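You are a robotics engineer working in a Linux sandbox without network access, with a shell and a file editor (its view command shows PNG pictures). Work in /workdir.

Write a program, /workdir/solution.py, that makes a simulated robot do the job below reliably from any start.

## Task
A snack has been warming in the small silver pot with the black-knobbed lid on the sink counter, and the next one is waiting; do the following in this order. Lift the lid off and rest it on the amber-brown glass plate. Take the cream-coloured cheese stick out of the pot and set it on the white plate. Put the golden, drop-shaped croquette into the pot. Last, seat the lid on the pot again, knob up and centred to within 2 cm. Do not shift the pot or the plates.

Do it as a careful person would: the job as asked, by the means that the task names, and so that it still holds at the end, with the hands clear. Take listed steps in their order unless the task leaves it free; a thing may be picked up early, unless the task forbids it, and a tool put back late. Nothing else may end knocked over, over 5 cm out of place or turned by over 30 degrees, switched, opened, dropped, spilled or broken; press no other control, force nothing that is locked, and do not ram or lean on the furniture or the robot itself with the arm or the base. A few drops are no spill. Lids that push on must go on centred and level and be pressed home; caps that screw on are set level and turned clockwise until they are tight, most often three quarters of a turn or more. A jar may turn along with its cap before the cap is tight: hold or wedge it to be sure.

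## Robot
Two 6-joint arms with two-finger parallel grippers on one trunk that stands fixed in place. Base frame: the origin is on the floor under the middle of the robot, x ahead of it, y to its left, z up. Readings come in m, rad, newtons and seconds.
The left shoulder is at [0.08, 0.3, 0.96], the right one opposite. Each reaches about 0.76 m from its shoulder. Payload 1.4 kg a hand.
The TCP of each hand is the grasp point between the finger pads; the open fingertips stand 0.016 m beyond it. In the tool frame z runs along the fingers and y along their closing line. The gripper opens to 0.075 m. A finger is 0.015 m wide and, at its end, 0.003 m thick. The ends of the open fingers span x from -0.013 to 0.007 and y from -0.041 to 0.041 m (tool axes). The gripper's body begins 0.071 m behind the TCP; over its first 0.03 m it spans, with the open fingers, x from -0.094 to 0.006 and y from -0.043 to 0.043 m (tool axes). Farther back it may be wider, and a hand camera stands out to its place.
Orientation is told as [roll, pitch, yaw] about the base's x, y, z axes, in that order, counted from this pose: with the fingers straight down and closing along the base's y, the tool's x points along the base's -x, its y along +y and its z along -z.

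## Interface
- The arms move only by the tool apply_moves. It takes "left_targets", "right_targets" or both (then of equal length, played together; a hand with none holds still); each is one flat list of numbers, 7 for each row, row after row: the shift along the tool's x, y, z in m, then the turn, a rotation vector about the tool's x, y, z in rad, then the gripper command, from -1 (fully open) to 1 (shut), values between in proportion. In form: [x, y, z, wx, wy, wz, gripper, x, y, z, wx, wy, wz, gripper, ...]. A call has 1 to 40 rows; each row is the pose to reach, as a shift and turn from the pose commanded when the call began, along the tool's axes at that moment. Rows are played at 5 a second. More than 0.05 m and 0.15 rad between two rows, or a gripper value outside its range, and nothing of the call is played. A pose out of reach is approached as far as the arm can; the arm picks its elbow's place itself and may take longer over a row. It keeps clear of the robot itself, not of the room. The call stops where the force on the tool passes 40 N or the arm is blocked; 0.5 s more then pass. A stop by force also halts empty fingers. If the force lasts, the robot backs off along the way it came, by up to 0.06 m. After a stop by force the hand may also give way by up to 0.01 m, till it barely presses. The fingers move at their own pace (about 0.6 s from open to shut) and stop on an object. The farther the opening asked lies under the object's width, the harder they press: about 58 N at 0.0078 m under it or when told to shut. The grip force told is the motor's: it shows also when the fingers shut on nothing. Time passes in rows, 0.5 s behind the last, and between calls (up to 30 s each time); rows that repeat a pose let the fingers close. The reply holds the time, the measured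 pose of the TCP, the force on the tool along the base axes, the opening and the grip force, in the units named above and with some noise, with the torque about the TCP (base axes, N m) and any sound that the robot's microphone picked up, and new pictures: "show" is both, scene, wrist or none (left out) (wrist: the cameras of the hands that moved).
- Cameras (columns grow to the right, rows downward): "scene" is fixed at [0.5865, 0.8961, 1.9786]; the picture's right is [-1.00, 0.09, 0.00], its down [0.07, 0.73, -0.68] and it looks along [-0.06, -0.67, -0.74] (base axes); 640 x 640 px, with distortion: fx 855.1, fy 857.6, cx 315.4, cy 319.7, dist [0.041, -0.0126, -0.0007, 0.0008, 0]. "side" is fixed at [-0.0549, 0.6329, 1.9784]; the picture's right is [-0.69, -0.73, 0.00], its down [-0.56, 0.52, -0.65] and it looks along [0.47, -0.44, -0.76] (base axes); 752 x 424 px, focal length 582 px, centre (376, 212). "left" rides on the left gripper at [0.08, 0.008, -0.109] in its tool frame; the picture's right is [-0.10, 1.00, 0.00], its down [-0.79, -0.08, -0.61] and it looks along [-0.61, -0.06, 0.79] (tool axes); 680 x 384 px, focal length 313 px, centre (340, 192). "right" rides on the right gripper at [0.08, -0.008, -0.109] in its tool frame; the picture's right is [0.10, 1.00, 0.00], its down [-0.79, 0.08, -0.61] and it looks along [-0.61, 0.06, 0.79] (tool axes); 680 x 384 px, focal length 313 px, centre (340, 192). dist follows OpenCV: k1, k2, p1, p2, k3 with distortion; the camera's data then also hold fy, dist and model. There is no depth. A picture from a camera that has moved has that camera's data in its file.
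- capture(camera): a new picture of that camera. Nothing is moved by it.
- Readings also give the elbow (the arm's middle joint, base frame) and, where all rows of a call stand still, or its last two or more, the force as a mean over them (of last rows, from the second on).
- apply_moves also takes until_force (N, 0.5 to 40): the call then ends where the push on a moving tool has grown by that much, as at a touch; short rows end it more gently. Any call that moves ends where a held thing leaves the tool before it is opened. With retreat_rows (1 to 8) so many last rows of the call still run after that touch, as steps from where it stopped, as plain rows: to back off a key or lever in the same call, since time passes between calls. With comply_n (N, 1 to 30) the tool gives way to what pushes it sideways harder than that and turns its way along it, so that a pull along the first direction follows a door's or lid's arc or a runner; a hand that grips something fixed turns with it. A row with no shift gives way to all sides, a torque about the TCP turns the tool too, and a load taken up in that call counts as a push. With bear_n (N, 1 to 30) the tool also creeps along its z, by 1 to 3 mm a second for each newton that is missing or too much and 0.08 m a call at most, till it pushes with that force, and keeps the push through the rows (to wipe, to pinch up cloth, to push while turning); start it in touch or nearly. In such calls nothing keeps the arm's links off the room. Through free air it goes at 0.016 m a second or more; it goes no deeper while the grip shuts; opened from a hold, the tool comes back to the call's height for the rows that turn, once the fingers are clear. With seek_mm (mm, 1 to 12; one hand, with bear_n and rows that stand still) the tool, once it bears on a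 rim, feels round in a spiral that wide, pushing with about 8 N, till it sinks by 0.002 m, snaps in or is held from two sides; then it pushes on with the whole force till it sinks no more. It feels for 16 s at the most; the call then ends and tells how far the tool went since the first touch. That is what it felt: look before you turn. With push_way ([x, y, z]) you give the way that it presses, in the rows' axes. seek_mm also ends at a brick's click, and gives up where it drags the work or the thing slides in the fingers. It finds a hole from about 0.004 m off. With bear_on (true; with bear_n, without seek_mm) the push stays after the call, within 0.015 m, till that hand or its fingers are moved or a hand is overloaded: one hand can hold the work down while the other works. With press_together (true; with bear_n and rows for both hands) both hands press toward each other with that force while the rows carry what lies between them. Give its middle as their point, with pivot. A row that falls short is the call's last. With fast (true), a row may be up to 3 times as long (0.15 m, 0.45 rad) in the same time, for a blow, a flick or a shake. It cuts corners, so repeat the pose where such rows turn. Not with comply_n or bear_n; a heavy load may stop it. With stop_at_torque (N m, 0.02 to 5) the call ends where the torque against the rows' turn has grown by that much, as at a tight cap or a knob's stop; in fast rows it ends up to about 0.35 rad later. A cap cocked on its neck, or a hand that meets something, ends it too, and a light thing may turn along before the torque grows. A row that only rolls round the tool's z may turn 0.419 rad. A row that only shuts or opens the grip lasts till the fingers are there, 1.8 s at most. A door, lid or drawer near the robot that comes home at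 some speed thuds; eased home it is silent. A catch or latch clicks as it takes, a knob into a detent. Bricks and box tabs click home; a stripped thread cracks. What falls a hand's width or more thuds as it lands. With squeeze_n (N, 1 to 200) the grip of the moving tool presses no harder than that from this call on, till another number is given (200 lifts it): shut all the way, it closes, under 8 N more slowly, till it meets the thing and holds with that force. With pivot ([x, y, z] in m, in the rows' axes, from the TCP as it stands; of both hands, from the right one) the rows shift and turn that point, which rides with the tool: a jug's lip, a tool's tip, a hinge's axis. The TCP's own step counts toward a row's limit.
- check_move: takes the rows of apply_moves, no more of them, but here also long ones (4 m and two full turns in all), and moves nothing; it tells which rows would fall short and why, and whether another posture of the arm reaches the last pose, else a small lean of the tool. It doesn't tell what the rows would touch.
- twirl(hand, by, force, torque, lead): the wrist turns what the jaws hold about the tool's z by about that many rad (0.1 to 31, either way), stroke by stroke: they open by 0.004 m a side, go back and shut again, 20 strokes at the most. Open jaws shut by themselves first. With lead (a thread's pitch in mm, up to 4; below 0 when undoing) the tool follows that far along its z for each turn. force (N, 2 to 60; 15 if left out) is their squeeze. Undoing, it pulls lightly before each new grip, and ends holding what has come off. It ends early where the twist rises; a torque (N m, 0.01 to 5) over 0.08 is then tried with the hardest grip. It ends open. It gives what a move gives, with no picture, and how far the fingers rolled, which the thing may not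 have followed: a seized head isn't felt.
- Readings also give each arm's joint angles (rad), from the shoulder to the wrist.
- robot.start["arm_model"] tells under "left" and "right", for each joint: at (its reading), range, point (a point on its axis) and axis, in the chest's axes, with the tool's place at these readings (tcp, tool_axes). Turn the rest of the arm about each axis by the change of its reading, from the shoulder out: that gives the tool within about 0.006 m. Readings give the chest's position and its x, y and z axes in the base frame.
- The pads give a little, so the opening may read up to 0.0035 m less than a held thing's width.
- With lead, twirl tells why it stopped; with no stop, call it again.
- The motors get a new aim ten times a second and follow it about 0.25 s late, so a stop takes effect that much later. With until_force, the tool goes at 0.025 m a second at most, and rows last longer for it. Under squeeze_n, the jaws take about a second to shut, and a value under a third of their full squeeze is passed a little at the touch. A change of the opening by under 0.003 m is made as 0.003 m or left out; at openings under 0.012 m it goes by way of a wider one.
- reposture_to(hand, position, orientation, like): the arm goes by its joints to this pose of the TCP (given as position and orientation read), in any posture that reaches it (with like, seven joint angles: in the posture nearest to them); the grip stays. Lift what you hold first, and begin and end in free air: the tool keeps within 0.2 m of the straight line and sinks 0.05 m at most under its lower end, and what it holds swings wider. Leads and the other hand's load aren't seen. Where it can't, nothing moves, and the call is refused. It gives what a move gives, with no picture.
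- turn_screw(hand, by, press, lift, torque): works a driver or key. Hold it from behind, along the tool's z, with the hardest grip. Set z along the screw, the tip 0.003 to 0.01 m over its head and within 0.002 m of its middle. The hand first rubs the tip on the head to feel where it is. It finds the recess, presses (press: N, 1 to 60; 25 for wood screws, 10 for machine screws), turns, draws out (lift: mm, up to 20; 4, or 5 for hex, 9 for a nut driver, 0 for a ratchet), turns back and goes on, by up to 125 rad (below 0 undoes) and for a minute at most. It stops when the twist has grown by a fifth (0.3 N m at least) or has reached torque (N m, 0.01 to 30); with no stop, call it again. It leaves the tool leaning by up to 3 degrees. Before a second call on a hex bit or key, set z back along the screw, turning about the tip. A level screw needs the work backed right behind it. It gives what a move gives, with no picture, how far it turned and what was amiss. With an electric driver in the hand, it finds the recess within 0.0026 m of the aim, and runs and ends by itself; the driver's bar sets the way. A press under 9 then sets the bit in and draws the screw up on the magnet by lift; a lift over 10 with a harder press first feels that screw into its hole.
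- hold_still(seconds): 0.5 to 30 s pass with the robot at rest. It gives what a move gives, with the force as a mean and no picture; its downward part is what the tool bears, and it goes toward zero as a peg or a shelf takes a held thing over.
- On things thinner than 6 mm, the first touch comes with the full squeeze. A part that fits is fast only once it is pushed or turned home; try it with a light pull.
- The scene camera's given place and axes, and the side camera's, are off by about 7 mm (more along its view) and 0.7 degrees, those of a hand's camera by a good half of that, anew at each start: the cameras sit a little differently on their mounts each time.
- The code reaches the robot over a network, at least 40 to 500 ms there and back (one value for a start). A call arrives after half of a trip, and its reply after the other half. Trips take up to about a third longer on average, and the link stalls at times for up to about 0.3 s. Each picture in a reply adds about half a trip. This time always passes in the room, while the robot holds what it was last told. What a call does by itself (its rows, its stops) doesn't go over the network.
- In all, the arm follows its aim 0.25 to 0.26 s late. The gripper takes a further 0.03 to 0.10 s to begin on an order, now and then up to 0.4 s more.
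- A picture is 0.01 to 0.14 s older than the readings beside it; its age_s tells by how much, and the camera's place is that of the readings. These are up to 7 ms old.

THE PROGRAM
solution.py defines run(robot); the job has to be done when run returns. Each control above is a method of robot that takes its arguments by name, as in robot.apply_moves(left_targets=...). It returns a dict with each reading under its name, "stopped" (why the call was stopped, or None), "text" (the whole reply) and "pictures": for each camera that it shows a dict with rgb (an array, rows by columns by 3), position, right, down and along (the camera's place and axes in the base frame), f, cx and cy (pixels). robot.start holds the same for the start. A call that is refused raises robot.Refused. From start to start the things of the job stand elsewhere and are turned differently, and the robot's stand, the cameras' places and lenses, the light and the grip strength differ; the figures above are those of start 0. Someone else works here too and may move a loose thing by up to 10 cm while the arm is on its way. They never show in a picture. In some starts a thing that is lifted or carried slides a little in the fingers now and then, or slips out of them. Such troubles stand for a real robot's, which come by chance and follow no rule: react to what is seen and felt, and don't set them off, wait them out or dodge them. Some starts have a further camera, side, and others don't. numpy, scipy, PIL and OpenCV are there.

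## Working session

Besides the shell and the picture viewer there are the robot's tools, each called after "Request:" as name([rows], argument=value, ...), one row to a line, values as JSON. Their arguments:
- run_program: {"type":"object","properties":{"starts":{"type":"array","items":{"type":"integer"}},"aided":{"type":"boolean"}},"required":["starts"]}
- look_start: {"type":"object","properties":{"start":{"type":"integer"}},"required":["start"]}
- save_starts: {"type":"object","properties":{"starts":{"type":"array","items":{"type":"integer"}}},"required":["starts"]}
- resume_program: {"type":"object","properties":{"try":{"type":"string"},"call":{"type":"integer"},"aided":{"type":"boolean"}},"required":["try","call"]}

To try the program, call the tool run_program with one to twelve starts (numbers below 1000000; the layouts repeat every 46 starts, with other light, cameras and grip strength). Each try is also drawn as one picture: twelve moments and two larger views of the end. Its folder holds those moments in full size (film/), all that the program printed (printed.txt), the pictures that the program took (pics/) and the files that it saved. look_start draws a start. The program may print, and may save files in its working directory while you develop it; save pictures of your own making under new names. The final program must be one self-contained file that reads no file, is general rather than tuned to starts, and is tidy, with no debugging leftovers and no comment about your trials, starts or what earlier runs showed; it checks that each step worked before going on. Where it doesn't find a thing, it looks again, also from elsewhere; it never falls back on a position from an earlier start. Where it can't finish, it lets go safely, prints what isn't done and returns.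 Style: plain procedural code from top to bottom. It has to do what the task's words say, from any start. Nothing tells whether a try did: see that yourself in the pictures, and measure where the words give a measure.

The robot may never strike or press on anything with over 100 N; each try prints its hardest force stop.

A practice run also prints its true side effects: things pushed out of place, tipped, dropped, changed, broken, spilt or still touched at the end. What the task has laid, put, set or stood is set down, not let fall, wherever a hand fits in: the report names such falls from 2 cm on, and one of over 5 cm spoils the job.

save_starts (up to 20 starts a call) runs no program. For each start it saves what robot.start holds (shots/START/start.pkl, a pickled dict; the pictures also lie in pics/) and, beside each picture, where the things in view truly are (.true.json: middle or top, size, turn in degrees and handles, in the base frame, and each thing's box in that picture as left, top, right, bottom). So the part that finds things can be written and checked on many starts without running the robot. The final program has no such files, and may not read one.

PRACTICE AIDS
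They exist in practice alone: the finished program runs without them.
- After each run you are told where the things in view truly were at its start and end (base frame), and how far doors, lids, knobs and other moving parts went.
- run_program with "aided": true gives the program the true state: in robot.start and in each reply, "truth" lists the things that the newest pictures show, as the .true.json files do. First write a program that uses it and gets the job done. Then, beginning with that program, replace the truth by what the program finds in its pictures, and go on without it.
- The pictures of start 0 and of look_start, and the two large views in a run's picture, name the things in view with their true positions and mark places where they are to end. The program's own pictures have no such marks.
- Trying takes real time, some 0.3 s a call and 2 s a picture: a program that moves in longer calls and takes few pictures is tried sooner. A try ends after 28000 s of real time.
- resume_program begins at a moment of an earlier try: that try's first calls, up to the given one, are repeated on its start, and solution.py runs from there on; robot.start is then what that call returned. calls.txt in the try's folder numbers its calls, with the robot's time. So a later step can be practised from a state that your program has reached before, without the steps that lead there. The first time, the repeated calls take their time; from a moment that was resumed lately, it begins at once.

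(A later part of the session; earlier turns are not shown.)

```bash
cd /workdir && sed -n 520,960p solution.py
```

```text
        pending = pending[~reached]
        if not len(pending):
            break
    return leaned


def play(job, arm, positions, axes, **options):
    """Send one row for each pose. Raises RuntimeError if the move is cut short."""
    for first in range(0, len(positions), 40):
        origin, frame = arm.command
        places, turns = positions[first:first + 40], axes[first:first + 40]
        rows = np.column_stack([(places - origin) @ frame, turn_vector(frame.T @ turns),
                                np.full(len(places), 1 - 2 * arm.opening / OPEN)])
        reply = job.robot.apply_moves(**{arm.side + "_targets": rows.ravel().tolist()}, **options)
        take_readings(arm, reply)
        arm.command = places[-1], turns[-1]
        if reply["stopped"] or "out of reach" in reply["text"]:
            arm.command = arm.goal = arm.reading
            if not reply["stopped"]:  # a stop makes the measured pose the commanded one; here it has to be asked for
                job.robot.reposture_to(hand=arm.side, position=reply[arm.side + "_position"],
                                       orientation=reply[arm.side + "_orientation"],
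                                       like=reply[arm.side + "_joint angles"])
            raise RuntimeError(reply["stopped"] or f"a pose was out of the {arm.side} hand's reach")


def follow(job, arm, positions, axes, pace):
    """Move smoothly through true poses, by at most `pace` a row."""
    positions, axes = twisted(arm, np.array(positions), np.array(axes), -1)
    arm.goal, arm.parked = (positions[-1], axes[-1]), False
    positions, turns = np.vstack([arm.command[0], positions]), Rotation.from_matrix([arm.command[1], *axes])
    legs = np.maximum(length(np.diff(positions, axis=0)) / pace, (turns[:-1].inv() * turns[1:]).magnitude() / 0.11)
    marks = np.append(0, np.cumsum(legs + 1e-6))
    share = np.linspace(0, 1, int(1.5 * marks[-1]) + 3)[1:]
    stops = np.minimum(share ** 2 * (3 - 2 * share), 1) * marks[-1]
    play(job, arm, np.column_stack([np.interp(stops, marks, values) for values in positions.T]),
         Slerp(marks, turns)(stops).as_matrix())


def settle(job, arm, position, tolerance=0.002):
    """The soft joints stick short of their command: lead it on in small pulses until the hand is at the position."""
    axes = arm.goal[1]
    goal = position - (true_pose(arm)[0] - arm.reading[0])
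    arm.goal, lead = (goal, axes), arm.command[0] - goal
    for _ in range(7):
        miss = goal - arm.reading[0]
        last, lead = lead, np.clip(lead + 0.85 * miss, *LEAD_LIMITS)
        if length((lead - last) * [1, 1, 0.8]) < 0.85 * tolerance:
            return
        play(job, arm, goal + np.outer([1, 1, 0.5], lead), np.array([axes] * 3))


def set_opening(job, arm, opening, rows=3, **options):
    arm.opening = opening
    play(job, arm, np.array([arm.command[0]] * rows), np.array([arm.command[1]] * rows), **options)


# ---------------------------------------------------------------------------------------------- planning

COST_LIMIT = 45.0
# Room kept on the way. A load needs more, because the arm sags under it and it may slide down in the fingers.
TRAVEL_ROOM, CARRY_ROOM = 0.028, 0.04


def distance_to(thing, points):
    local = (points - thing.centre) @ thing.axes
    height, radius = 1000 * local[..., 2] + 150.5, 1000 * np.hypot(local[..., 0], local[..., 1])
    return thing.distances[np.int32(np.clip(height, 0, 299)), np.int32(np.minimum(radius, 199))]


def distance_to_handles(pot, points):
    beyond = abs(abs((points - pot.centre) @ turn(pot.heading * UP)) - HANDLE_MIDDLE) - HANDLE_HALF_SIZE
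    return length(np.maximum(beyond, 0))


def finger_edges(gap, heights):
    """Points on the three long edges of each finger, in the tool's frame."""
    back, thickness = (np.interp(heights, FINGER[:, 0], FINGER[:, column]) for column in (1, 2))
    front, inside = np.full(len(heights), 6), np.full(len(heights), 500 * gap)
    edges = np.vstack([np.column_stack([x, y, heights])
                       for x, y in ((front, inside), (front, inside + thickness), (back, inside))]) / 1000
    return [edges, edges * [1, -1, 1]]


def hand_spheres(arm, gap):
    """Centres and radii of spheres that stand for the fingers, the hand's front, and the camera on its stalk."""
    camera = arm.lens_origin - 0.006 * arm.lens_axes[2]
    groups = [(np.vstack(finger_edges(gap, np.linspace(-60, 16.8, 14))), 0.0),
              (np.column_stack(combinations([-0.012], [-0.03, 0, 0.03], np.arange(-0.22, -0.07, 0.02))), 0.02),
              (np.linspace(camera * [0, 1, 1], camera, 6), 0.008), (camera[None], 0.018)]
    return np.vstack([centres for centres, _ in groups]), np.concatenate([[r] * len(centres) for centres, r in groups])


def clearance(job, arm, positions, axes, gaps, carried=None, cargo=np.zeros((0, 3))):
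    """For each pose, the least distance from the hand and its cargo points to the counter and the things on it."""
    shut, radii = hand_spheres(arm, 0.0)
    spreads = hand_spheres(arm, 1.0)[0] - shut
    points = positions[:, None] + np.vstack([shut, cargo]) @ axes.transpose(0, 2, 1)
    points[:, :len(shut)] += np.reshape(gaps, (-1, 1, 1)) * spreads @ axes.transpose(0, 2, 1)
    points[:, :len(shut), 2] += 0.004 * (shut[:, 2] > -0.01)  # the fingertips may come close to a floor
    room = points[..., 2] - COUNTER
    for thing in vars(job.things).values():
        if thing.centre is not None and thing is not carried and length(positions - thing.centre).min() < 0.36:
            room = np.minimum(room, distance_to(thing, points))
            if thing is job.things.pot:
                room = np.minimum(room, distance_to_handles(thing, points))
    return (room - np.append(radii, np.zeros(len(cargo)))).min(1)


def cheapest_pose(job, arm, positions, axes, gaps, costs, carried=None, limit=COST_LIMIT):
    """The pose that best combines its own cost, room to spare and an easy stretch; None if none is under the limit."""
    spare = spare_reach(arm, positions, axes)
    possible = (spare > 0) & (positions[:, 2] + axes[:, 2] @ arm.lens_origin > COUNTER + 0.015)
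    costs = np.where(possible, costs + (np.maximum(0.016 - spare, 0) / 0.01) ** 2, np.inf)
    gaps, order, best = np.broadcast_to(gaps, len(costs)), np.argsort(costs), None
    for first in range(0, len(order), 200):
        batch = order[first:first + 200]
        batch = batch[costs[batch] < limit]
        if not len(batch):
            break
        room = clearance(job, arm, positions[batch], axes[batch], gaps[batch], carried)
        totals = np.where(room > 0.002, costs[batch] + (np.maximum(0.012 - room, 0) / 0.004) ** 2, np.inf)
        if totals.min() < limit:
            limit, index = totals.min(), batch[totals.argmin()]
            best = Record(arm=arm, position=positions[index], axes=axes[index], gap=gaps[index], cost=limit)
    return best


def rolled_hands(heading, swerves, pitches, rolls):
    """Tool axes for all combinations of these angles in degrees, with a cost for the awkward ones."""
    swerves, pitches, rolls = np.radians(combinations(swerves, pitches, rolls))
    return hand_axes(heading + swerves, pitches) @ turn(np.outer(rolls, UP)), (swerves / 0.4) ** 2 + (rolls / 0.8) ** 2


def grasp_options(job, arm, thing):
    """For each pitch and each place along the thing, the best grasp that closes about across its axis."""
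    axis = thing.axes[:, 2]
    for pitch in range(12, 90, 4):
        axes, costs = rolled_hands(bearing(arm, thing.centre), range(-48, 49, 6), [pitch], range(-100, 101, 5))
        closing = abs(axes[..., 1] @ thing.axes)
        across = closing[:, 2] < 0.5
        axes, costs, closing = axes[across], costs[across], closing[across]
        widths = thing.width * (0.2 + 0.8 * closing.sum(1) if thing.square else 1 + closing[:, 2])
        by_corners = thing.square * closing[:, :2].min(1)
        costs += ((pitch - 30) / 45) ** 2 + 24 * closing[:, 2] + (by_corners / 0.22) ** 2
        for grip_at, grip_cost in thing.grips.items():
            grasp = cheapest_pose(job, arm, thing.centre + grip_at * axis - axes @ PINCH, axes,
                                  np.minimum(widths + GRASP_ROOM, OPEN),
                                  costs + grip_cost + 60 * abs(grip_at) * length(axis[:2]))
            if grasp:
                yield Record(grip_at=grip_at, **vars(grasp))


def load_of(thing, position, axes, gap):
    """The thing as it lies in the frame of a tool with this pose."""
    return Record(thing=thing, centre=(thing.centre - position) @ axes, axes=axes.T @ thing.axes, gap=gap)


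def load_skin(load):
    return load.centre + load.thing.skin @ load.axes.T


def spots_on(target, thing, outward):
    """Where the thing may be set down, relative to the target's centre, and the cost of each spot."""
    if not target.parts:
        return target.spots, target.spot_costs
    ring = target.leeway * level(outward + np.arange(8) * np.pi / 4)
    nearer = np.outer([0.65, 0.8, 0.9], ring[4])
    spots = np.vstack([np.zeros(3), ring / 2, ring, nearer]) if thing.snack else np.zeros((1, 3))
    return spots, (length(spots) / 0.028) ** 2


def new_stopover(job, thing, taker):
    """Free spots of the counter, among the things that stand on it, from which the taker can lift the thing."""
    others = [other for other in vars(job.things).values() if other is not thing]
    feet = np.vstack([other.centre + 0.5 * other.skin for other in others + [thing]])
    border = cv2.convexHull(np.float32(feet[:, :2]))
    spots = np.column_stack(combinations(np.arange(0.2, 0.8, 0.015), np.arange(-0.3, 0.3, 0.015), [COUNTER]))
    spots = spots[[cv2.pointPolygonTest(border, (x, y), False) >= 0 for x, y, _ in spots]]
    if not len(spots):
        return None
    axes = hand_axes(bearing(taker, spots.T), np.full(len(spots), 1.1))
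    cargo = (thing.skin * [1, 1, 0]) @ hand_axes(0.0, 1.1)
    room = clearance(job, taker, spots + 0.07 * UP, axes, OPEN, thing, cargo)
    beside = np.min([length((spots - other.centre)[:, :2]) - other.radius for other in others], 0)
    stretch = np.max([length(spots - arm.base) for arm in job.arms], 0)
    costs = np.where((room > 0.012) & (beside > thing.radius + 0.03), (stretch - stretch.min()) / 0.04, np.inf)
    best = np.argsort(costs)[:20]
    return Record(name="counter", parts=[], lost=False, centre=spots[best[0]], spots=spots[best] - spots[best[0]],
                  spot_costs=costs[best], floor=[(0, 0)], brim=0.0, falls=[0])


def plan_placing(job, arm, load, target, limit=COST_LIMIT):
    """The best pose of the hand in which its load rests on the target, or hangs as near over it as the hand allows."""
    thing, outward, axis = load.thing, bearing(arm, target.centre), load.axes[:, 2]
    free, costs = rolled_hands(outward, range(-40, 41, 8), range(10, 90, 4), [-80, -40, 0, 40, 80])
    pointing = free @ axis
    squared = unit(np.where(abs(pointing[:, 2:]) > 0.7, pointing * UP, pointing * [1, 1, 0]))
    close = angle_between(pointing, squared) < 0.4
    axes = np.concatenate([free, (turn_onto(pointing, squared) @ free)[close]])
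    tilts = np.degrees(angle_between(axes @ axis, UP))
    costs = np.append(costs, costs[close]) + np.interp(tilts, *np.transpose(thing.tilt_costs))
    cheap = np.argsort(costs)[:max(np.sum(costs < limit), 1)]
    distinct = cheap[np.unique(np.round(axes[cheap] / 0.04).reshape(-1, 9), axis=0, return_index=True)[1]]
    axes, costs = axes[distinct], costs[distinct]

    spots, spot_costs = spots_on(target, thing, outward)
    falls = target.falls if thing.snack else [0]
    skins = thing.skin @ load.axes.T @ axes.transpose(0, 2, 1) + spots[:, None, None]
    floor = np.interp(1000 * np.hypot(skins[..., 0], skins[..., 1]), *np.transpose(target.floor)) / 1000
    heights = (floor - skins[..., 2]).max(-1)
    fall, spot, way = combinations(falls, range(len(spots)), range(len(axes)))
    perched = heights[spot, way] - heights[0, way]
    costs = costs[way] + spot_costs[spot] + (fall / 0.008) ** 2 + perched / 0.001
    positions = target.centre + spots[spot] + np.outer(heights[spot, way] + fall, UP) - (axes @ load.centre)[way]
    cheap = costs < limit
    return cheapest_pose(job, arm, positions[cheap], axes[way[cheap]], load.gap + RELEASE_ROOM, costs[cheap],
                         thing, limit)


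def plan_grasp(job, arms, thing, target, limits=(7, 14, COST_LIMIT)):
    """The grasp that serves best both to take the thing and to set it down on the target; None if there is none."""
    options = sorted((grasp for arm in arms for grasp in grasp_options(job, arm, thing)), key=lambda grasp: grasp.cost)
    best = None
    for limit in limits:
        for grasp in options:
            load = load_of(thing, grasp.position, grasp.axes, grasp.gap - GRASP_ROOM)
            placing = grasp.cost < limit and plan_placing(job, grasp.arm, load, target, limit - grasp.cost)
            if placing:
                best, limit = grasp, grasp.cost + placing.cost
        if best:
            break
    return best


def nearest_arm(job, thing):
    return min(job.arms, key=lambda arm: length(thing.centre - arm.base))


def plan_route(job, thing, target):
    """Which hand takes the thing where: to the target, or to a stopover if only the other hand reaches that well."""
    giver, taker = nearest_arm(job, thing), nearest_arm(job, target)
    grasp = plan_grasp(job, job.arms, thing, target, (7, 14))
    if not grasp and giver is not taker:
        stopover = new_stopover(job, thing, taker)
        if stopover and length(stopover.centre - taker.base) < length(thing.centre - taker.base) - 0.06:
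            if plan_grasp(job, [giver], thing, stopover):
                return giver, stopover
    grasp = grasp or plan_grasp(job, job.arms, thing, target, (22, COST_LIMIT))
    return grasp.arm if grasp else giver, target


def way_out(job, thing):
    """The shortest slide that frees the thing from under a plate's rim or a handle of the pot; mostly none."""
    pot, plates = job.things.pot, (job.things.amber, job.things.white)
    beside = [other for other in (pot, *plates) if length((thing.centre - other.centre)[:2]) > other.radius]
    rising = thing.centre + thing.parts[0].cloud @ thing.axes.T + np.arange(0.008, 0.08, 0.004)[:, None, None] * UP
    distances, headings = combinations(np.arange(0, 0.11, 0.008), np.arange(24) * np.pi / 12)
    for slide in distances[:, None] * level(headings) if len(beside) == 3 else ():
        rooms = [distance_to(other, rising + slide) for other in beside] + [distance_to_handles(pot, rising + slide)]
        if np.min(rooms) > (0.006 if slide.any() else 0.002):
            return slide
    return np.zeros(3)


def ramped(line, heights):
    """Heights along a track, raised so that a ramp and a short level stretch lead up to each of them."""
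    return (heights - np.maximum(length((line[:, None] - line)[..., :2]) - 0.03, 0)).max(1)


def travel(job, arm, position, axes):
    """Go to a pose along a straight track, rising over whatever stands in the way. A load is carried low."""
    start, start_axes = twisted(arm, *arm.goal)
    count = int(max(length(position - start) / 0.015, length(turn_vector(start_axes.T @ axes)) / 0.1)) + 2
    line = np.linspace(start, position, count)
    if arm.load:
        low = np.array([start[2], *[line[:, 2].min()] * (count - 2), position[2]])
        line[:, 2] = np.minimum(line[:, 2], ramped(line, low))
    turns = Slerp([0, 1], Rotation.from_matrix([start_axes, axes]))(np.linspace(0, 1, count)).as_matrix()
    index, lift = combinations(np.arange(count), np.arange(0, 0.2, 0.01))
    raised = line[index] + lift[:, None] * UP
    cargo = (arm.load.thing, load_skin(arm.load)) if arm.load else ()
    room = clearance(job, arm, raised, leaned_into_reach(arm, raised, turns[index]), max(arm.gap, arm.opening), *cargo)
    room = room.reshape(count, -1)
    wanted = np.minimum.reduce([np.full(count, CARRY_ROOM if arm.load else TRAVEL_ROOM),
                                room[0, 0] - 0.003 + 0.4 * length(line - start),
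                                room[-1, 0] - 0.003 + 0.4 * length(line - position)])
    lifts = ((room < wanted[:, None]) * (lift.reshape(count, -1) + 0.01)).max(1)
    raised = line + ramped(line, lifts)[:, None] * UP
    follow(job, arm, [*raised, position], [*leaned_into_reach(arm, raised, turns), axes], 0.025 if arm.load else 0.04)


def shift_straight(job, arm, position, axes):
    """Go slowly along a straight line, with the fingers swung outward only where the reach demands it."""
    line = np.linspace(twisted(arm, *arm.goal)[0], position, 7)[1:]
    follow(job, arm, line, [*leaned_into_reach(arm, line[:-1], np.array([axes] * 5)), axes], 0.012)


def reachable_pose(arm, position, axes):
    return position, leaned_into_reach(arm, position[None], axes[None])[0]


def withdraw(job, arm):
    """Draw the fingers back and up, along the line that leaves them the most room."""
    position, axes = true_pose(arm)
    ways = unit(np.outer([0.3, 0.7, 1.5, 4], UP) - axes[:, 2])
    lines = position + np.linspace(0.005, 0.065, 7)[:, None] * ways[:, None]
    rooms = [clearance(job, arm, line, leaned_into_reach(arm, line, np.array([axes] * 7)), arm.gap) for line in lines]
    end = lines[np.minimum(rooms, 0.015).sum(1).argmax(), -1]
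    shift_straight(job, arm, *reachable_pose(arm, end + 0.01 * UP, axes))


def viewpoint(job, arm, point, distance, slope, swerve=0.0):
    """A free pose from which the hand's camera sees the point from about this distance and downward slope."""
    distances, slopes = combinations(distance + np.arange(-0.04, 0.6, 0.02), np.radians(np.arange(10, 76, 3)))
    heading = bearing(arm, point) + swerve
    lenses = point - distances[:, None] * (np.outer(np.cos(slopes), level(heading)) - np.outer(np.sin(slopes), UP))
    axes = hand_axes(heading, np.radians(66) - slopes)
    positions = lenses - axes @ arm.lens_origin
    usable = (spare_reach(arm, positions, axes) > 0.008) & (clearance(job, arm, positions, axes, OPEN) > 0.035)
    if not usable.any():
        raise RuntimeError(f"the {arm.side} hand finds no place to look from")
    best = np.where(usable, ((distances - distance) / 0.1) ** 2 + ((slopes - slope) / 0.2) ** 2, np.inf).argmin()
    return positions[best], axes[best]


def raise_over_counter(job, arm):
    """Bring the hand up close to the body, clear of the counter's edge, and then to its resting place."""
    position = arm.reading[0]
    heading = bearing(arm, position)
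    risen = arm.base + min(length((position - arm.base)[:2]), 0.3) * level(heading) + 0.09 * UP
    if position[2] < risen[2]:
        follow(job, arm, *zip(reachable_pose(arm, risen, hand_axes(heading, 0.3))), 0.04)
    follow(job, arm, [arm.base + RESTING_PLACE], [hand_axes(0.0, RESTING_PITCH)], 0.04)
    arm.parked = True


def park(job, arm):
    if not arm.parked:
        travel(job, arm, arm.base + RESTING_PLACE, hand_axes(0.0, RESTING_PITCH))
        arm.parked = True


# ----------------------------------------------------------------------------------------------- looking

def take_picture(job, camera):
    return new_view(job.robot.capture(camera=camera)["pictures"][camera])


def mount_error(arm, view):
    """Where the open fingertips appear against where they should: the camera sits off by the opposite."""
    if arm.gap > OPEN - 0.001 and sum(found.score > 0.7 for found in arm.mounts) < 3:
        tips = [part(cloud, 70, "black", DARKER, (-11.5, 99)) for cloud in finger_edges(0.076, [16.8, 8, -9, -20])]
        arm.mounts.append(find(view, tips, np.zeros(3), (0.012, 0.012), [np.eye(3)], np.full(3, 0.002)))
    best = max([0.55] + [found.score for found in arm.mounts])
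    return np.median([found.centre for found in arm.mounts if found.score > best - 0.1] or [np.zeros(3)], axis=0)


def hand_view(job, arm):
    """A new picture of the hand's camera, placed where that truly is, with the fingers left out."""
    view = take_picture(job, arm.side)
    axes = view.axes.T @ arm.lens_axes
    arm.reading = view.origin - axes @ arm.lens_origin, axes
    view.origin, view.axes = arm.lens_origin, arm.lens_axes
    view.origin = arm.lens_origin - mount_error(arm, view)
    fingers = finger_edges(arm.gap, np.array([17, -9])) + finger_edges(arm.gap, np.array([-9, -60]))
    body = np.column_stack(combinations([0.006, -0.094], [-0.065, 0.065], [-0.059, -0.1]))
    view = without(view, silhouette(view, fingers + [body]))
    position, axes = true_pose(arm)
    view.origin, view.axes = position + axes @ view.origin, view.axes @ axes.T
    return view


def learn_twist(arm, view, found, height, earlier):
    """Refine the hand's twist by a sighting of a level thing of known height, and correct that sighting.

    An earlier sighting of the same thing from another distance has to lie on the same line.
    """
    pivot, axes = twist_frame(arm, *arm.reading)
    found.sway = np.cross(axes.T, found.centre - pivot).T
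    aside = unit(np.cross(UP, found.centre - pivot))
    clues = [(found.sway[2], height - found.centre[2], 0.012 * length(found.centre - pivot)),
             (np.cross(axes.T, UP) @ aside, -found.axes[:, 2] @ aside, 0.015)]
    if earlier:
        clues.append((aside @ (found.sway - earlier.sway), aside @ (earlier.centre - found.centre), 0.002))
    change, doubt = np.zeros(3), arm.twist_doubt + np.radians(0.15) ** 2 * np.eye(3)
    for slope, miss, noise in clues:
        variance = slope @ doubt @ slope + noise ** 2
        if (miss - slope @ change) ** 2 < 9 * variance:
            gain = doubt @ slope / variance
            change, doubt = change + gain * (miss - slope @ change), doubt - np.outer(gain, gain) * variance
    arm.twist, arm.twist_doubt, correction = arm.twist + change, doubt, turn(axes @ change)
    found.centre, found.axes = pivot + correction @ (found.centre - pivot), np.eye(3)
    view.origin, view.axes = pivot + correction @ (view.origin - pivot), view.axes @ correction.T


def note_handles(view, pot, centre):
    """Add this view's evidence on how the pot is turned: its handles are darker than what is beside them."""
    headings = np.linspace(0, np.pi, 45, endpoint=False)
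    bars = np.vstack([HANDLE * [x, y, 1] for x in (1, -1) for y in (1, -1)])
    pixels = project(view, centre + bars @ turn(np.outer(-headings, UP)))
    radius = 0.009 * view.focal[0] / length(centre - view.origin)
    light = view.image[..., 0].copy()
    ridges = cv2.morphologyEx(light, cv2.MORPH_BLACKHAT, np.ones((2 * int(radius) + 1,) * 2, np.uint8))
    pot.handle_votes = pot.handle_votes + np.minimum(sample(ridges * view.free, pixels), 0.7).mean(1)
    pot.heading = headings[pot.handle_votes.argmax()]


def past_pot_wall(view, pot):
    """The view without the pot's near wall, which hides part of what is inside."""
    wall = silhouette(view, [pot.centre + revolve([(69, 0), (70, 75)])])
    return without(view, wall & (1 - silhouette(view, [pot.centre + revolve([(66, 76), (70, 100)])])), 1)


def in_pot(job, point):
    pot = job.things.pot
    return pot.centre is not None and length((point - pot.centre)[:2]) < 0.062 and point[2] < pot.centre[2] + pot.brim


def under_lid(job, target):
    return length((job.things.lid.centre - target.centre)[:2]) < 0.09


def seek(job, view, thing, near, spread, ways):
    """The best fit of the thing around a place, allowing for what the pot hides of a snack, and the lid of the pot."""
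    lid, pot = job.things.lid, job.things.pot
    if thing.snack and in_pot(job, near):
        view = past_pot_wall(view, pot)
    if thing is pot and under_lid(job, pot):
        view = without(view, silhouette(view, [lid.centre + lid.parts[0].cloud @ lid.axes.T]))
    return find(view, thing.parts, near, spread, ways, thing.slack)


def remeasure(job, view, thing):
    """Correct the thing's pose if the view shows it close to where it is expected. Returns whether it does."""
    found = seek(job, view, thing, thing.centre, (0.025, 0.012), [thing.axes])
    if found.score < GOOD or length(found.centre - thing.centre) > 0.016:
        return False
    thing.centre, thing.axes = found.centre, found.axes if thing.grips else thing.axes
    return True
```

```bash
cd /workdir && sed -n 960,1401p solution.py
```

```text
def seek_widely(job, view, thing, near, radius, depth):
    """The best fit within a radius, in all the ways in which the thing may have come to rest."""
    things, fits = job.things, []
    for ways in [thing.upright] + thing.fallen * thing.handled:
        height = COUNTER + 0.005 - (thing.skin @ ways[0][2]).min() if thing.handled else thing.height
        fits.append(find(view, thing.parts, np.append(near[:2], height), (radius, depth), ways, thing.slack))
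    if things.lid.handled and length(near[:2] - things.pot.centre[:2]) < radius + 0.05:
        if thing is things.lid:
            on_rim = things.pot.centre + things.pot.brim * UP
            fits.append(seek(job, view, thing, on_rim, (0.07, depth), thing.upright + thing.fallen[0]))
        if thing is things.stick:
            for ways, height in ((thing.upright, 0.0415), (thing.fallen[0], 0.02), (stances(45, 30), 0.04)):
                fits.append(seek(job, view, thing, things.pot.centre + height * UP, (0.04, 0.01), ways))
    return best_of(fits)


def note(job, view, thing, found):
    """Take a fit as the thing's pose. Until the lid is lifted, it also tells where the pot and the stick are."""
    thing.centre, thing.axes, thing.lost = found.centre, found.axes, False
    things = job.things
    if thing is things.lid and not thing.handled:
        for hidden in (things.pot, things.stick):
            hidden.centre, hidden.lost = found.centre + (hidden.height - thing.height) * UP, False
    if thing is things.pot or thing is things.lid and not thing.handled:
        note_handles(view, things.pot, things.pot.centre)


def lookouts(job):
    """Pictures of the counter: first from the fixed cameras, then from each hand in several directions."""
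    for arm in job.arms:
        park(job, arm)
    yield [take_picture(job, camera) for camera in ("scene", "side") if camera in job.robot.start["pictures"]], 0.015
    for heading in (-0.45, 0.45, 0.0, 1.1):
        for arm in job.arms:
            if not arm.load:
                point = arm.base * [1, 1, 0] + 0.52 * level(heading * np.sign(arm.base[1])) + COUNTER * UP
                arm.opening = OPEN
                travel(job, arm, *viewpoint(job, arm, point, 0.42, 0.7))
                view = hand_view(job, arm)
                park(job, arm)
                yield [view], 0.05


def locate(job, things):
    """Find out roughly where those of the things are whose place isn't known."""
    sought = [thing for thing in things if thing.lost]
    scores = {thing.name: LIKELY for thing in sought}
    for views, depth in lookouts(job) if sought else ():
        for thing in sought:
            for view in views:
                near, radius = (thing.centre, 0.3) if thing.handled else ((0.45, 0.0), 0.8)
                found = seek_widely(job, view, thing, near, radius, depth)
                found.score *= 0.6 ** sum(length((found.centre - spot)[:2]) < 0.04 for spot in thing.missed_at)
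                if found.score > scores[thing.name] and length(found.centre - nearest_arm(job, found).base) < 0.85:
                    scores[thing.name] = found.score
                    note(job, view, thing, found)
        sought = [thing for thing in sought if scores[thing.name] < SURE]
        if not sought:
            return
    for thing in sought:
        if thing.lost:
            thing.missed_at.clear()
            raise RuntimeError(f"the {thing.name} is nowhere to be seen")


def sight(job, arm, thing, ways):
    """Measure the thing with the hand's camera: where it is expected, else farther around. Returns the view and fit."""
    view = hand_view(job, arm)
    depth = 0.02 if thing.grips else 0.05
    found = seek(job, view, thing, thing.centre, (0.05, depth), ways)
    if found.score < SURE:
        other = seek_widely(job, view, thing, thing.centre, 0.14, depth)
        found = other if other.score > found.score + 0.05 else found
    # A snack may be half hidden or out of shape, so a weaker fit will do if it lies where the snack is expected.
    as_expected = thing.snack and length(found.centre - thing.centre) < 0.02
    if found.score < (LIKELY if as_expected else GOOD):
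        thing.lost = True
        thing.missed_at.append(thing.centre)
        raise RuntimeError(f"the {thing.name} is not where it was expected")
    return view, found


def inspect(job, arm, thing):
    """Bring the hand's camera close to a resting thing and measure it; a plate or the pot from far and from near."""
    arm.opening, earlier = OPEN, None
    swerve = (0, 0.45, -0.45)[len(thing.missed_at) % 3]
    distances = [0.27] if thing.grips else [0.4, 0.22]
    for _ in range(4):
        expected = thing.centre
        slope = 0.85 if swerve or thing.snack and in_pot(job, expected) else 0.62
        travel(job, arm, *viewpoint(job, arm, expected + thing.skin[:, 2].mean() * UP, distances[0], slope, swerve))
        view, found = sight(job, arm, thing, [thing.axes] if thing.handled else thing.upright)
        if not thing.grips:
            learn_twist(arm, view, found, thing.height, earlier)
        if thing.handled:
            found.centre[2] = max(found.centre[2], COUNTER - (thing.skin @ found.axes[2]).min())
        else:
            found.centre[2] = thing.height
        note(job, view, thing, found)
        earlier = found
        if length((thing.centre - expected)[:2]) < 0.05 or len(distances) > 1:
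            distances.pop(0)
        if not distances:
            break
    return view


def still_view(job, arm, camera, offset):
    """A picture of a fixed camera or the idle hand's, shifted by the offset, without the working hand and its load."""
    idle = next((other for other in job.arms if other.side == camera), None)
    view = hand_view(job, idle) if idle else take_picture(job, camera)
    view.origin = view.origin + offset
    position, axes = true_pose(arm)
    clouds = [hand_spheres(arm, OPEN)[0]] + ([load_skin(arm.load)] if arm.load else [])
    return without(view, silhouette(view, [position + cloud @ axes.T for cloud in clouds]))


def camera_offsets(job, arm, target):
    """For each other camera that sees the target, the shift that makes it agree with the working hand's."""
    sightings = {camera: seek(job, still_view(job, arm, camera, 0), target, target.centre, (0.05, 0.04), target.upright)
                 for camera in job.robot.start["pictures"] if camera != arm.side}
    return {camera: target.centre - found.centre for camera, found in sightings.items() if found.score > SURE}


def shows_gold(view, pot):
    opening = silhouette(view, [pot.centre + revolve([(60, 75)])]) * view.free > 0
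    return opening.any() and colour_match(view.image[opening], "shaded gold").mean() > 0.005


def croquette_in_pot(job, arm):
    """The croquette is too dim inside the pot for its outline to be traced, but its colour shows."""
    pot = job.things.pot
    return shows_gold(inspect(job, arm, pot), pot) or any(
        shows_gold(still_view(job, arm, *camera), pot) for camera in camera_offsets(job, arm, pot).items())


# -------------------------------------------------------------------------------------------------- task

ATTEMPTS = 8


def follow_load(arm):
    """Keep the held thing's pose up with the hand."""
    position, axes = true_pose(arm)
    arm.load.thing.centre, arm.load.thing.axes = position + axes @ arm.load.centre, axes @ arm.load.axes


def lowest_point(thing):
    return thing.centre[2] + (thing.skin @ thing.axes[2]).min()


def holds(arm, thing):
    return 0.015 < arm.gap < 1.6 * thing.width


def mark_handled(thing):
    """From now on the thing may also lean or lie."""
    thing.handled, thing.slack = True, np.maximum(thing.slack, [0.15, 0.15, 0])


def still_there(job, arm, thing):
    """Measure the thing once more from just before it; if it barely shows over the pot's rim, go by the pot."""
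    view, pot = hand_view(job, arm), job.things.pot
    offset = thing.centre - pot.centre
    by_pot = thing.snack and in_pot(job, thing.centre) and remeasure(job, view, pot)
    thing.centre = pot.centre + offset
    return remeasure(job, view, thing) or by_pot


def approach(job, arm, thing, target):
    """Bring the open fingers just before the thing, starting over if it has been moved meanwhile."""
    for again in range(4):
        before = thing.centre
        inspect(job, arm, thing)
        unmoved = again and length(thing.centre - before) < 0.01
        grasp = plan_grasp(job, [arm], thing, target)
        if not grasp:
            raise RuntimeError(f"no way to take the {thing.name} to the {target.name}")
        arm.opening = grasp.gap
        travel(job, arm, *reachable_pose(arm, grasp.position - 0.05 * grasp.axes[:, 2], grasp.axes))
        if still_there(job, arm, thing) or unmoved:
            return grasp
        if thing.snack and not in_pot(job, thing.centre):
            mark_handled(thing)
    raise RuntimeError(f"the {thing.name} does not stay in its place")


def lift_clear(job, arm):
    """Lift the load off its place; a snack in the pot goes straight up until it is well above the rim."""
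    thing, pot = arm.load.thing, job.things.pot
    position, axes = true_pose(arm)
    slide, rise = way_out(job, thing), 0.026
    if thing.snack and in_pot(job, thing.centre):
        rise = pot.centre[2] + pot.brim + CARRY_ROOM - lowest_point(thing)
    arm.taken_at = position + slide, axes
    if slide.any():
        shift_straight(job, arm, *reachable_pose(arm, position + slide + 0.004 * UP, axes))
    shift_straight(job, arm, *reachable_pose(arm, position + slide + rise * UP, axes))


def pick(job, arm, thing, target):
    """Take the thing in a way that suits the target."""
    grasp = approach(job, arm, thing, target)
    position = thing.centre + grasp.grip_at * thing.axes[:, 2] - grasp.axes @ PINCH
    shift_straight(job, arm, position + 0.002 * UP, grasp.axes)
    if length(arm.reading[0] - arm.goal[0]) > 0.02:
        raise RuntimeError(f"the hand met something on its way to the {thing.name}")
    settle(job, arm, position)
    mark_handled(thing)
    thing.taken_by = arm
    set_opening(job, arm, 0.0, 10, squeeze_n=thing.squeeze)
    if arm.grip_force < 1.5:
        set_opening(job, arm, 0.0, 4, squeeze_n=thing.squeeze + 1)
    if not holds(arm, thing):
        raise RuntimeError(f"the fingers did not close on the {thing.name}")
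    arm.load = load_of(thing, *true_pose(arm), arm.gap)
    arm.load.centre[1] = -grasp.grip_at * arm.load.axes[1, 2]
    lift_clear(job, arm)


def squeezed_parts(load):
    """The held thing's shape; that of a soft snack is flattened to the gap between the fingers."""
    if not load.thing.snack:
        return load.thing.parts
    body, closing = load.thing.parts[0], load.axes[1]
    flatten = np.eye(3) - max(1 - load.gap / np.ptp(body.cloud @ closing), 0) * np.outer(closing, closing)
    return [Record(**{**vars(body), "cloud": body.cloud @ flatten})]


def check_load(job, arm, target):
    """See how the thing lies in the fingers now, since it may have slid, and what shows of the target beneath it."""
    thing = arm.load.thing
    if not holds(arm, thing):
        raise RuntimeError(f"the {thing.name} is no longer held properly")
    view = hand_view(job, arm)
    follow_load(arm)
    found = find(view, squeezed_parts(arm.load), thing.centre, (0.008, 0.02), [thing.axes], thing.slack)
    if found.score > LIKELY:
        thing.centre, thing.axes = found.centre, found.axes
        arm.load = load_of(thing, *true_pose(arm), arm.gap)
    if target.parts:
        view = without(view, silhouette(view, [thing.centre + thing.parts[0].cloud @ thing.axes.T]))
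        found = seek(job, view, target, target.centre, (0.016, 0.008), target.upright)
        if found.score > SURE and length(found.centre - target.centre) < 0.018:
            target.centre = found.centre


def follow_target(job, arm, target, offsets):
    """Go after the target if the other cameras see it elsewhere now. Returns whether they do."""
    views = []
    for camera, offset in offsets.items():
        views.append(still_view(job, arm, camera, offset))
        if seek(job, views[-1], target, target.centre, (0.003, 0.003), target.upright).score > GOOD:
            return False
    found = best_of(seek(job, view, target, target.centre, (0.13, 0.005), target.upright) for view in views)
    moved = found.score > SURE and length(found.centre - target.centre) > 0.01
    if moved:
        target.centre = found.centre
    return moved


def placing_on(job, arm, target):
    placing = plan_placing(job, arm, arm.load, target)
    if placing is None:
        raise RuntimeError(f"no way to set the {arm.load.thing.name} down as it is held")
    return placing


def lower(job, arm, position, axes):
    shift_straight(job, arm, *reachable_pose(arm, position + 0.009 * UP, axes))
    settle(job, arm, position + 0.001 * UP)


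def rub_home(job, arm):
    """Bear lightly on the lid and circle it a little, so that its skirt drops into the pot's rim."""
    position, axes = arm.goal
    rows = np.arange(1, 27)
    radii = np.interp(rows, [0, 3, 14, 20, 24], [0, 0.004, 0.008, 0.008, 0])
    depths = np.interp(rows, [24, 26], [0.005, 0])
    play(job, arm, position + radii[:, None] * level(rows * np.pi / 4) - np.outer(depths, UP),
         np.array([axes] * len(rows)))
    job.things.lid.seatings += 1


def let_go(job, arm):
    """Open the fingers as far as there is room, and take them away."""
    if arm.load:
        follow_load(arm)
    position, axes = true_pose(arm)
    openings = np.linspace(max(arm.opening, min(arm.gap + RELEASE_ROOM, OPEN)), OPEN, 8)
    room = clearance(job, arm, np.array([position] * 8), np.array([axes] * 8), openings, arm.load and arm.load.thing)
    arm.load = None
    set_opening(job, arm, openings[np.minimum.accumulate(room) > 0.015].max(initial=openings[0]), 5)
    withdraw(job, arm)


def place(job, arm, target, offsets):
    """Carry the load over the target, check that both are where they should be, and set it down."""
    for _ in range(3):
        placing = placing_on(job, arm, target)
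        bottom = placing.position[2] + (load_skin(arm.load) @ placing.axes[2]).min()
        lift = max(target.centre[2] + target.brim + 0.023 - bottom, 0.028)
        travel(job, arm, *reachable_pose(arm, placing.position + lift * UP, placing.axes))
        if not offsets or not follow_target(job, arm, target, offsets):
            break
    check_load(job, arm, target)
    placing = placing_on(job, arm, target)
    travel(job, arm, *reachable_pose(arm, placing.position + lift * UP, placing.axes))
    lower(job, arm, placing.position, placing.axes)
    if arm.load.thing is job.things.lid and target is job.things.pot:
        rub_home(job, arm)
    let_go(job, arm)


def still_holds(job, arm):
    """Shut the fingers anew after a stop. Returns whether the load is still between them."""
    if holds(arm, arm.load.thing):
        set_opening(job, arm, 0.0, 6)
    return holds(arm, arm.load.thing)


def deliver(job, arm, target, offsets):
    """Place the load; go on with it if the robot stopped only because it shifted in the fingers."""
    try:
        place(job, arm, target, offsets)
    except RuntimeError as stop:
        if not (arm.load and "left the tool" in str(stop) and still_holds(job, arm)):
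            raise
        place(job, arm, target, offsets)


def rests_on(job, thing, target):
    away, tilt = length((thing.centre - target.centre)[:2]), angle_between(thing.axes[:, 2], UP)
    if not thing.taken_by or thing.lost or lowest_point(thing) > target.centre[2] + target.brim + 0.008:
        return False
    if thing.snack:
        return away < 0.055
    if target is not job.things.pot:
        return away < 0.03 and tilt < 0.2
    return away < 0.012 and tilt < (0.03 if thing.seatings < 3 else 0.12)


def take_turn(job, arm):
    """Only one hand is over the counter at a time."""
    for other in job.arms:
        if other is not arm:
            park(job, other)
    return arm


def check_outcome(job, arm, thing):
    """Look where the thing has come to rest after it left the hand."""
    pot = job.things.pot
    near_pot = length((thing.centre - pot.centre)[:2]) < 0.12
    if thing is job.things.croquette and near_pot and croquette_in_pot(job, arm):
        thing.centre, thing.lost = pot.centre + 0.022 * UP, False
    else:
        view = inspect(job, arm, thing)
        if under_lid(job, pot):
            found = seek(job, view, pot, pot.centre, (0.04, 0.012), pot.upright)
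            if found.score > GOOD:
                pot.centre = found.centre
    thing.unchecked = False


def move_thing(job, thing, target):
    """One attempt to bring the thing to the target or to a stopover; it ends with a look at the result."""
    pot = job.things.pot
    locate(job, [target, thing])
    if thing.unchecked:
        check_outcome(job, take_turn(job, thing.taken_by), thing)
        if rests_on(job, thing, target):
            return
    # The hands measure a little differently, so a target that the lid hides is left to the hand that saw it before.
    hidden = thing.taken_by and under_lid(job, target)
    arm, target = (thing.taken_by, target) if hidden else plan_route(job, thing, target)
    take_turn(job, arm)
    offsets = {}
    if target.parts and not hidden:
        inspect(job, arm, target)
        offsets = camera_offsets(job, arm, target)
    if target is not pot and not under_lid(job, pot) and length(thing.centre - pot.centre) < 0.17:
        inspect(job, arm, pot)
    pick(job, arm, thing, target)
    deliver(job, arm, target, offsets)
    check_outcome(job, arm, thing)


def recover(job, thing):
    """After a setback: put back what is still held, and get the hand clear."""
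    thing.unchecked = thing.taken_by is not None
    for arm in job.arms:
        if arm.load and still_holds(job, arm):
            position, axes = arm.taken_at
            travel(job, arm, *reachable_pose(arm, position + 0.02 * UP, axes))
            lower(job, arm, position, axes)
        elif arm.load:
            follow_load(arm)
            thing.centre[2], arm.load = min(thing.centre[2], COUNTER + 0.04), None
        if not arm.parked:
            let_go(job, arm)


def do_step(job, thing, target):
    """Try until the thing is seen to rest on the target. Returns whether it does."""
    for _ in range(ATTEMPTS):
        try:
            move_thing(job, thing, target)
            if rests_on(job, thing, target):
                return True
            print(f"The {thing.name} has to be taken once more to get to its place.")
        except (RuntimeError, job.robot.Refused) as setback:
            print(f"Setback: {setback}.")
            for _ in range(3):
                try:
                    recover(job, thing)
                    break
                except (RuntimeError, job.robot.Refused) as setback:
                    print(f"Setback: {setback}.")
    return False


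def run(robot):
    job = Record(robot=robot, things=new_things(), arms=[new_arm(robot.start, side) for side in ("left", "right")])
    things = job.things
    steps = [(things.lid, things.amber), (things.stick, things.white), (things.croquette, things.pot),
             (things.lid, things.pot)]
    try:
        for arm in job.arms:
            raise_over_counter(job, arm)
        locate(job, [things.lid, things.amber, things.white, things.croquette])
        while steps and do_step(job, *steps[0]):
            steps.pop(0)
        for arm in job.arms:
            park(job, arm)
    except (RuntimeError, robot.Refused) as setback:
        print(f"Stopped: {setback}.")
    for thing, target in steps:
        print(f"Not done: the {thing.name} to the {target.name}.")
    if not steps:
        print("Done.")
```

```bash
cd /workdir && cp solution.py /tmp/final_v2.py && md5sum solution.py
```

```text
3f7aa0e553791167f53841f905945adc  solution.py
```

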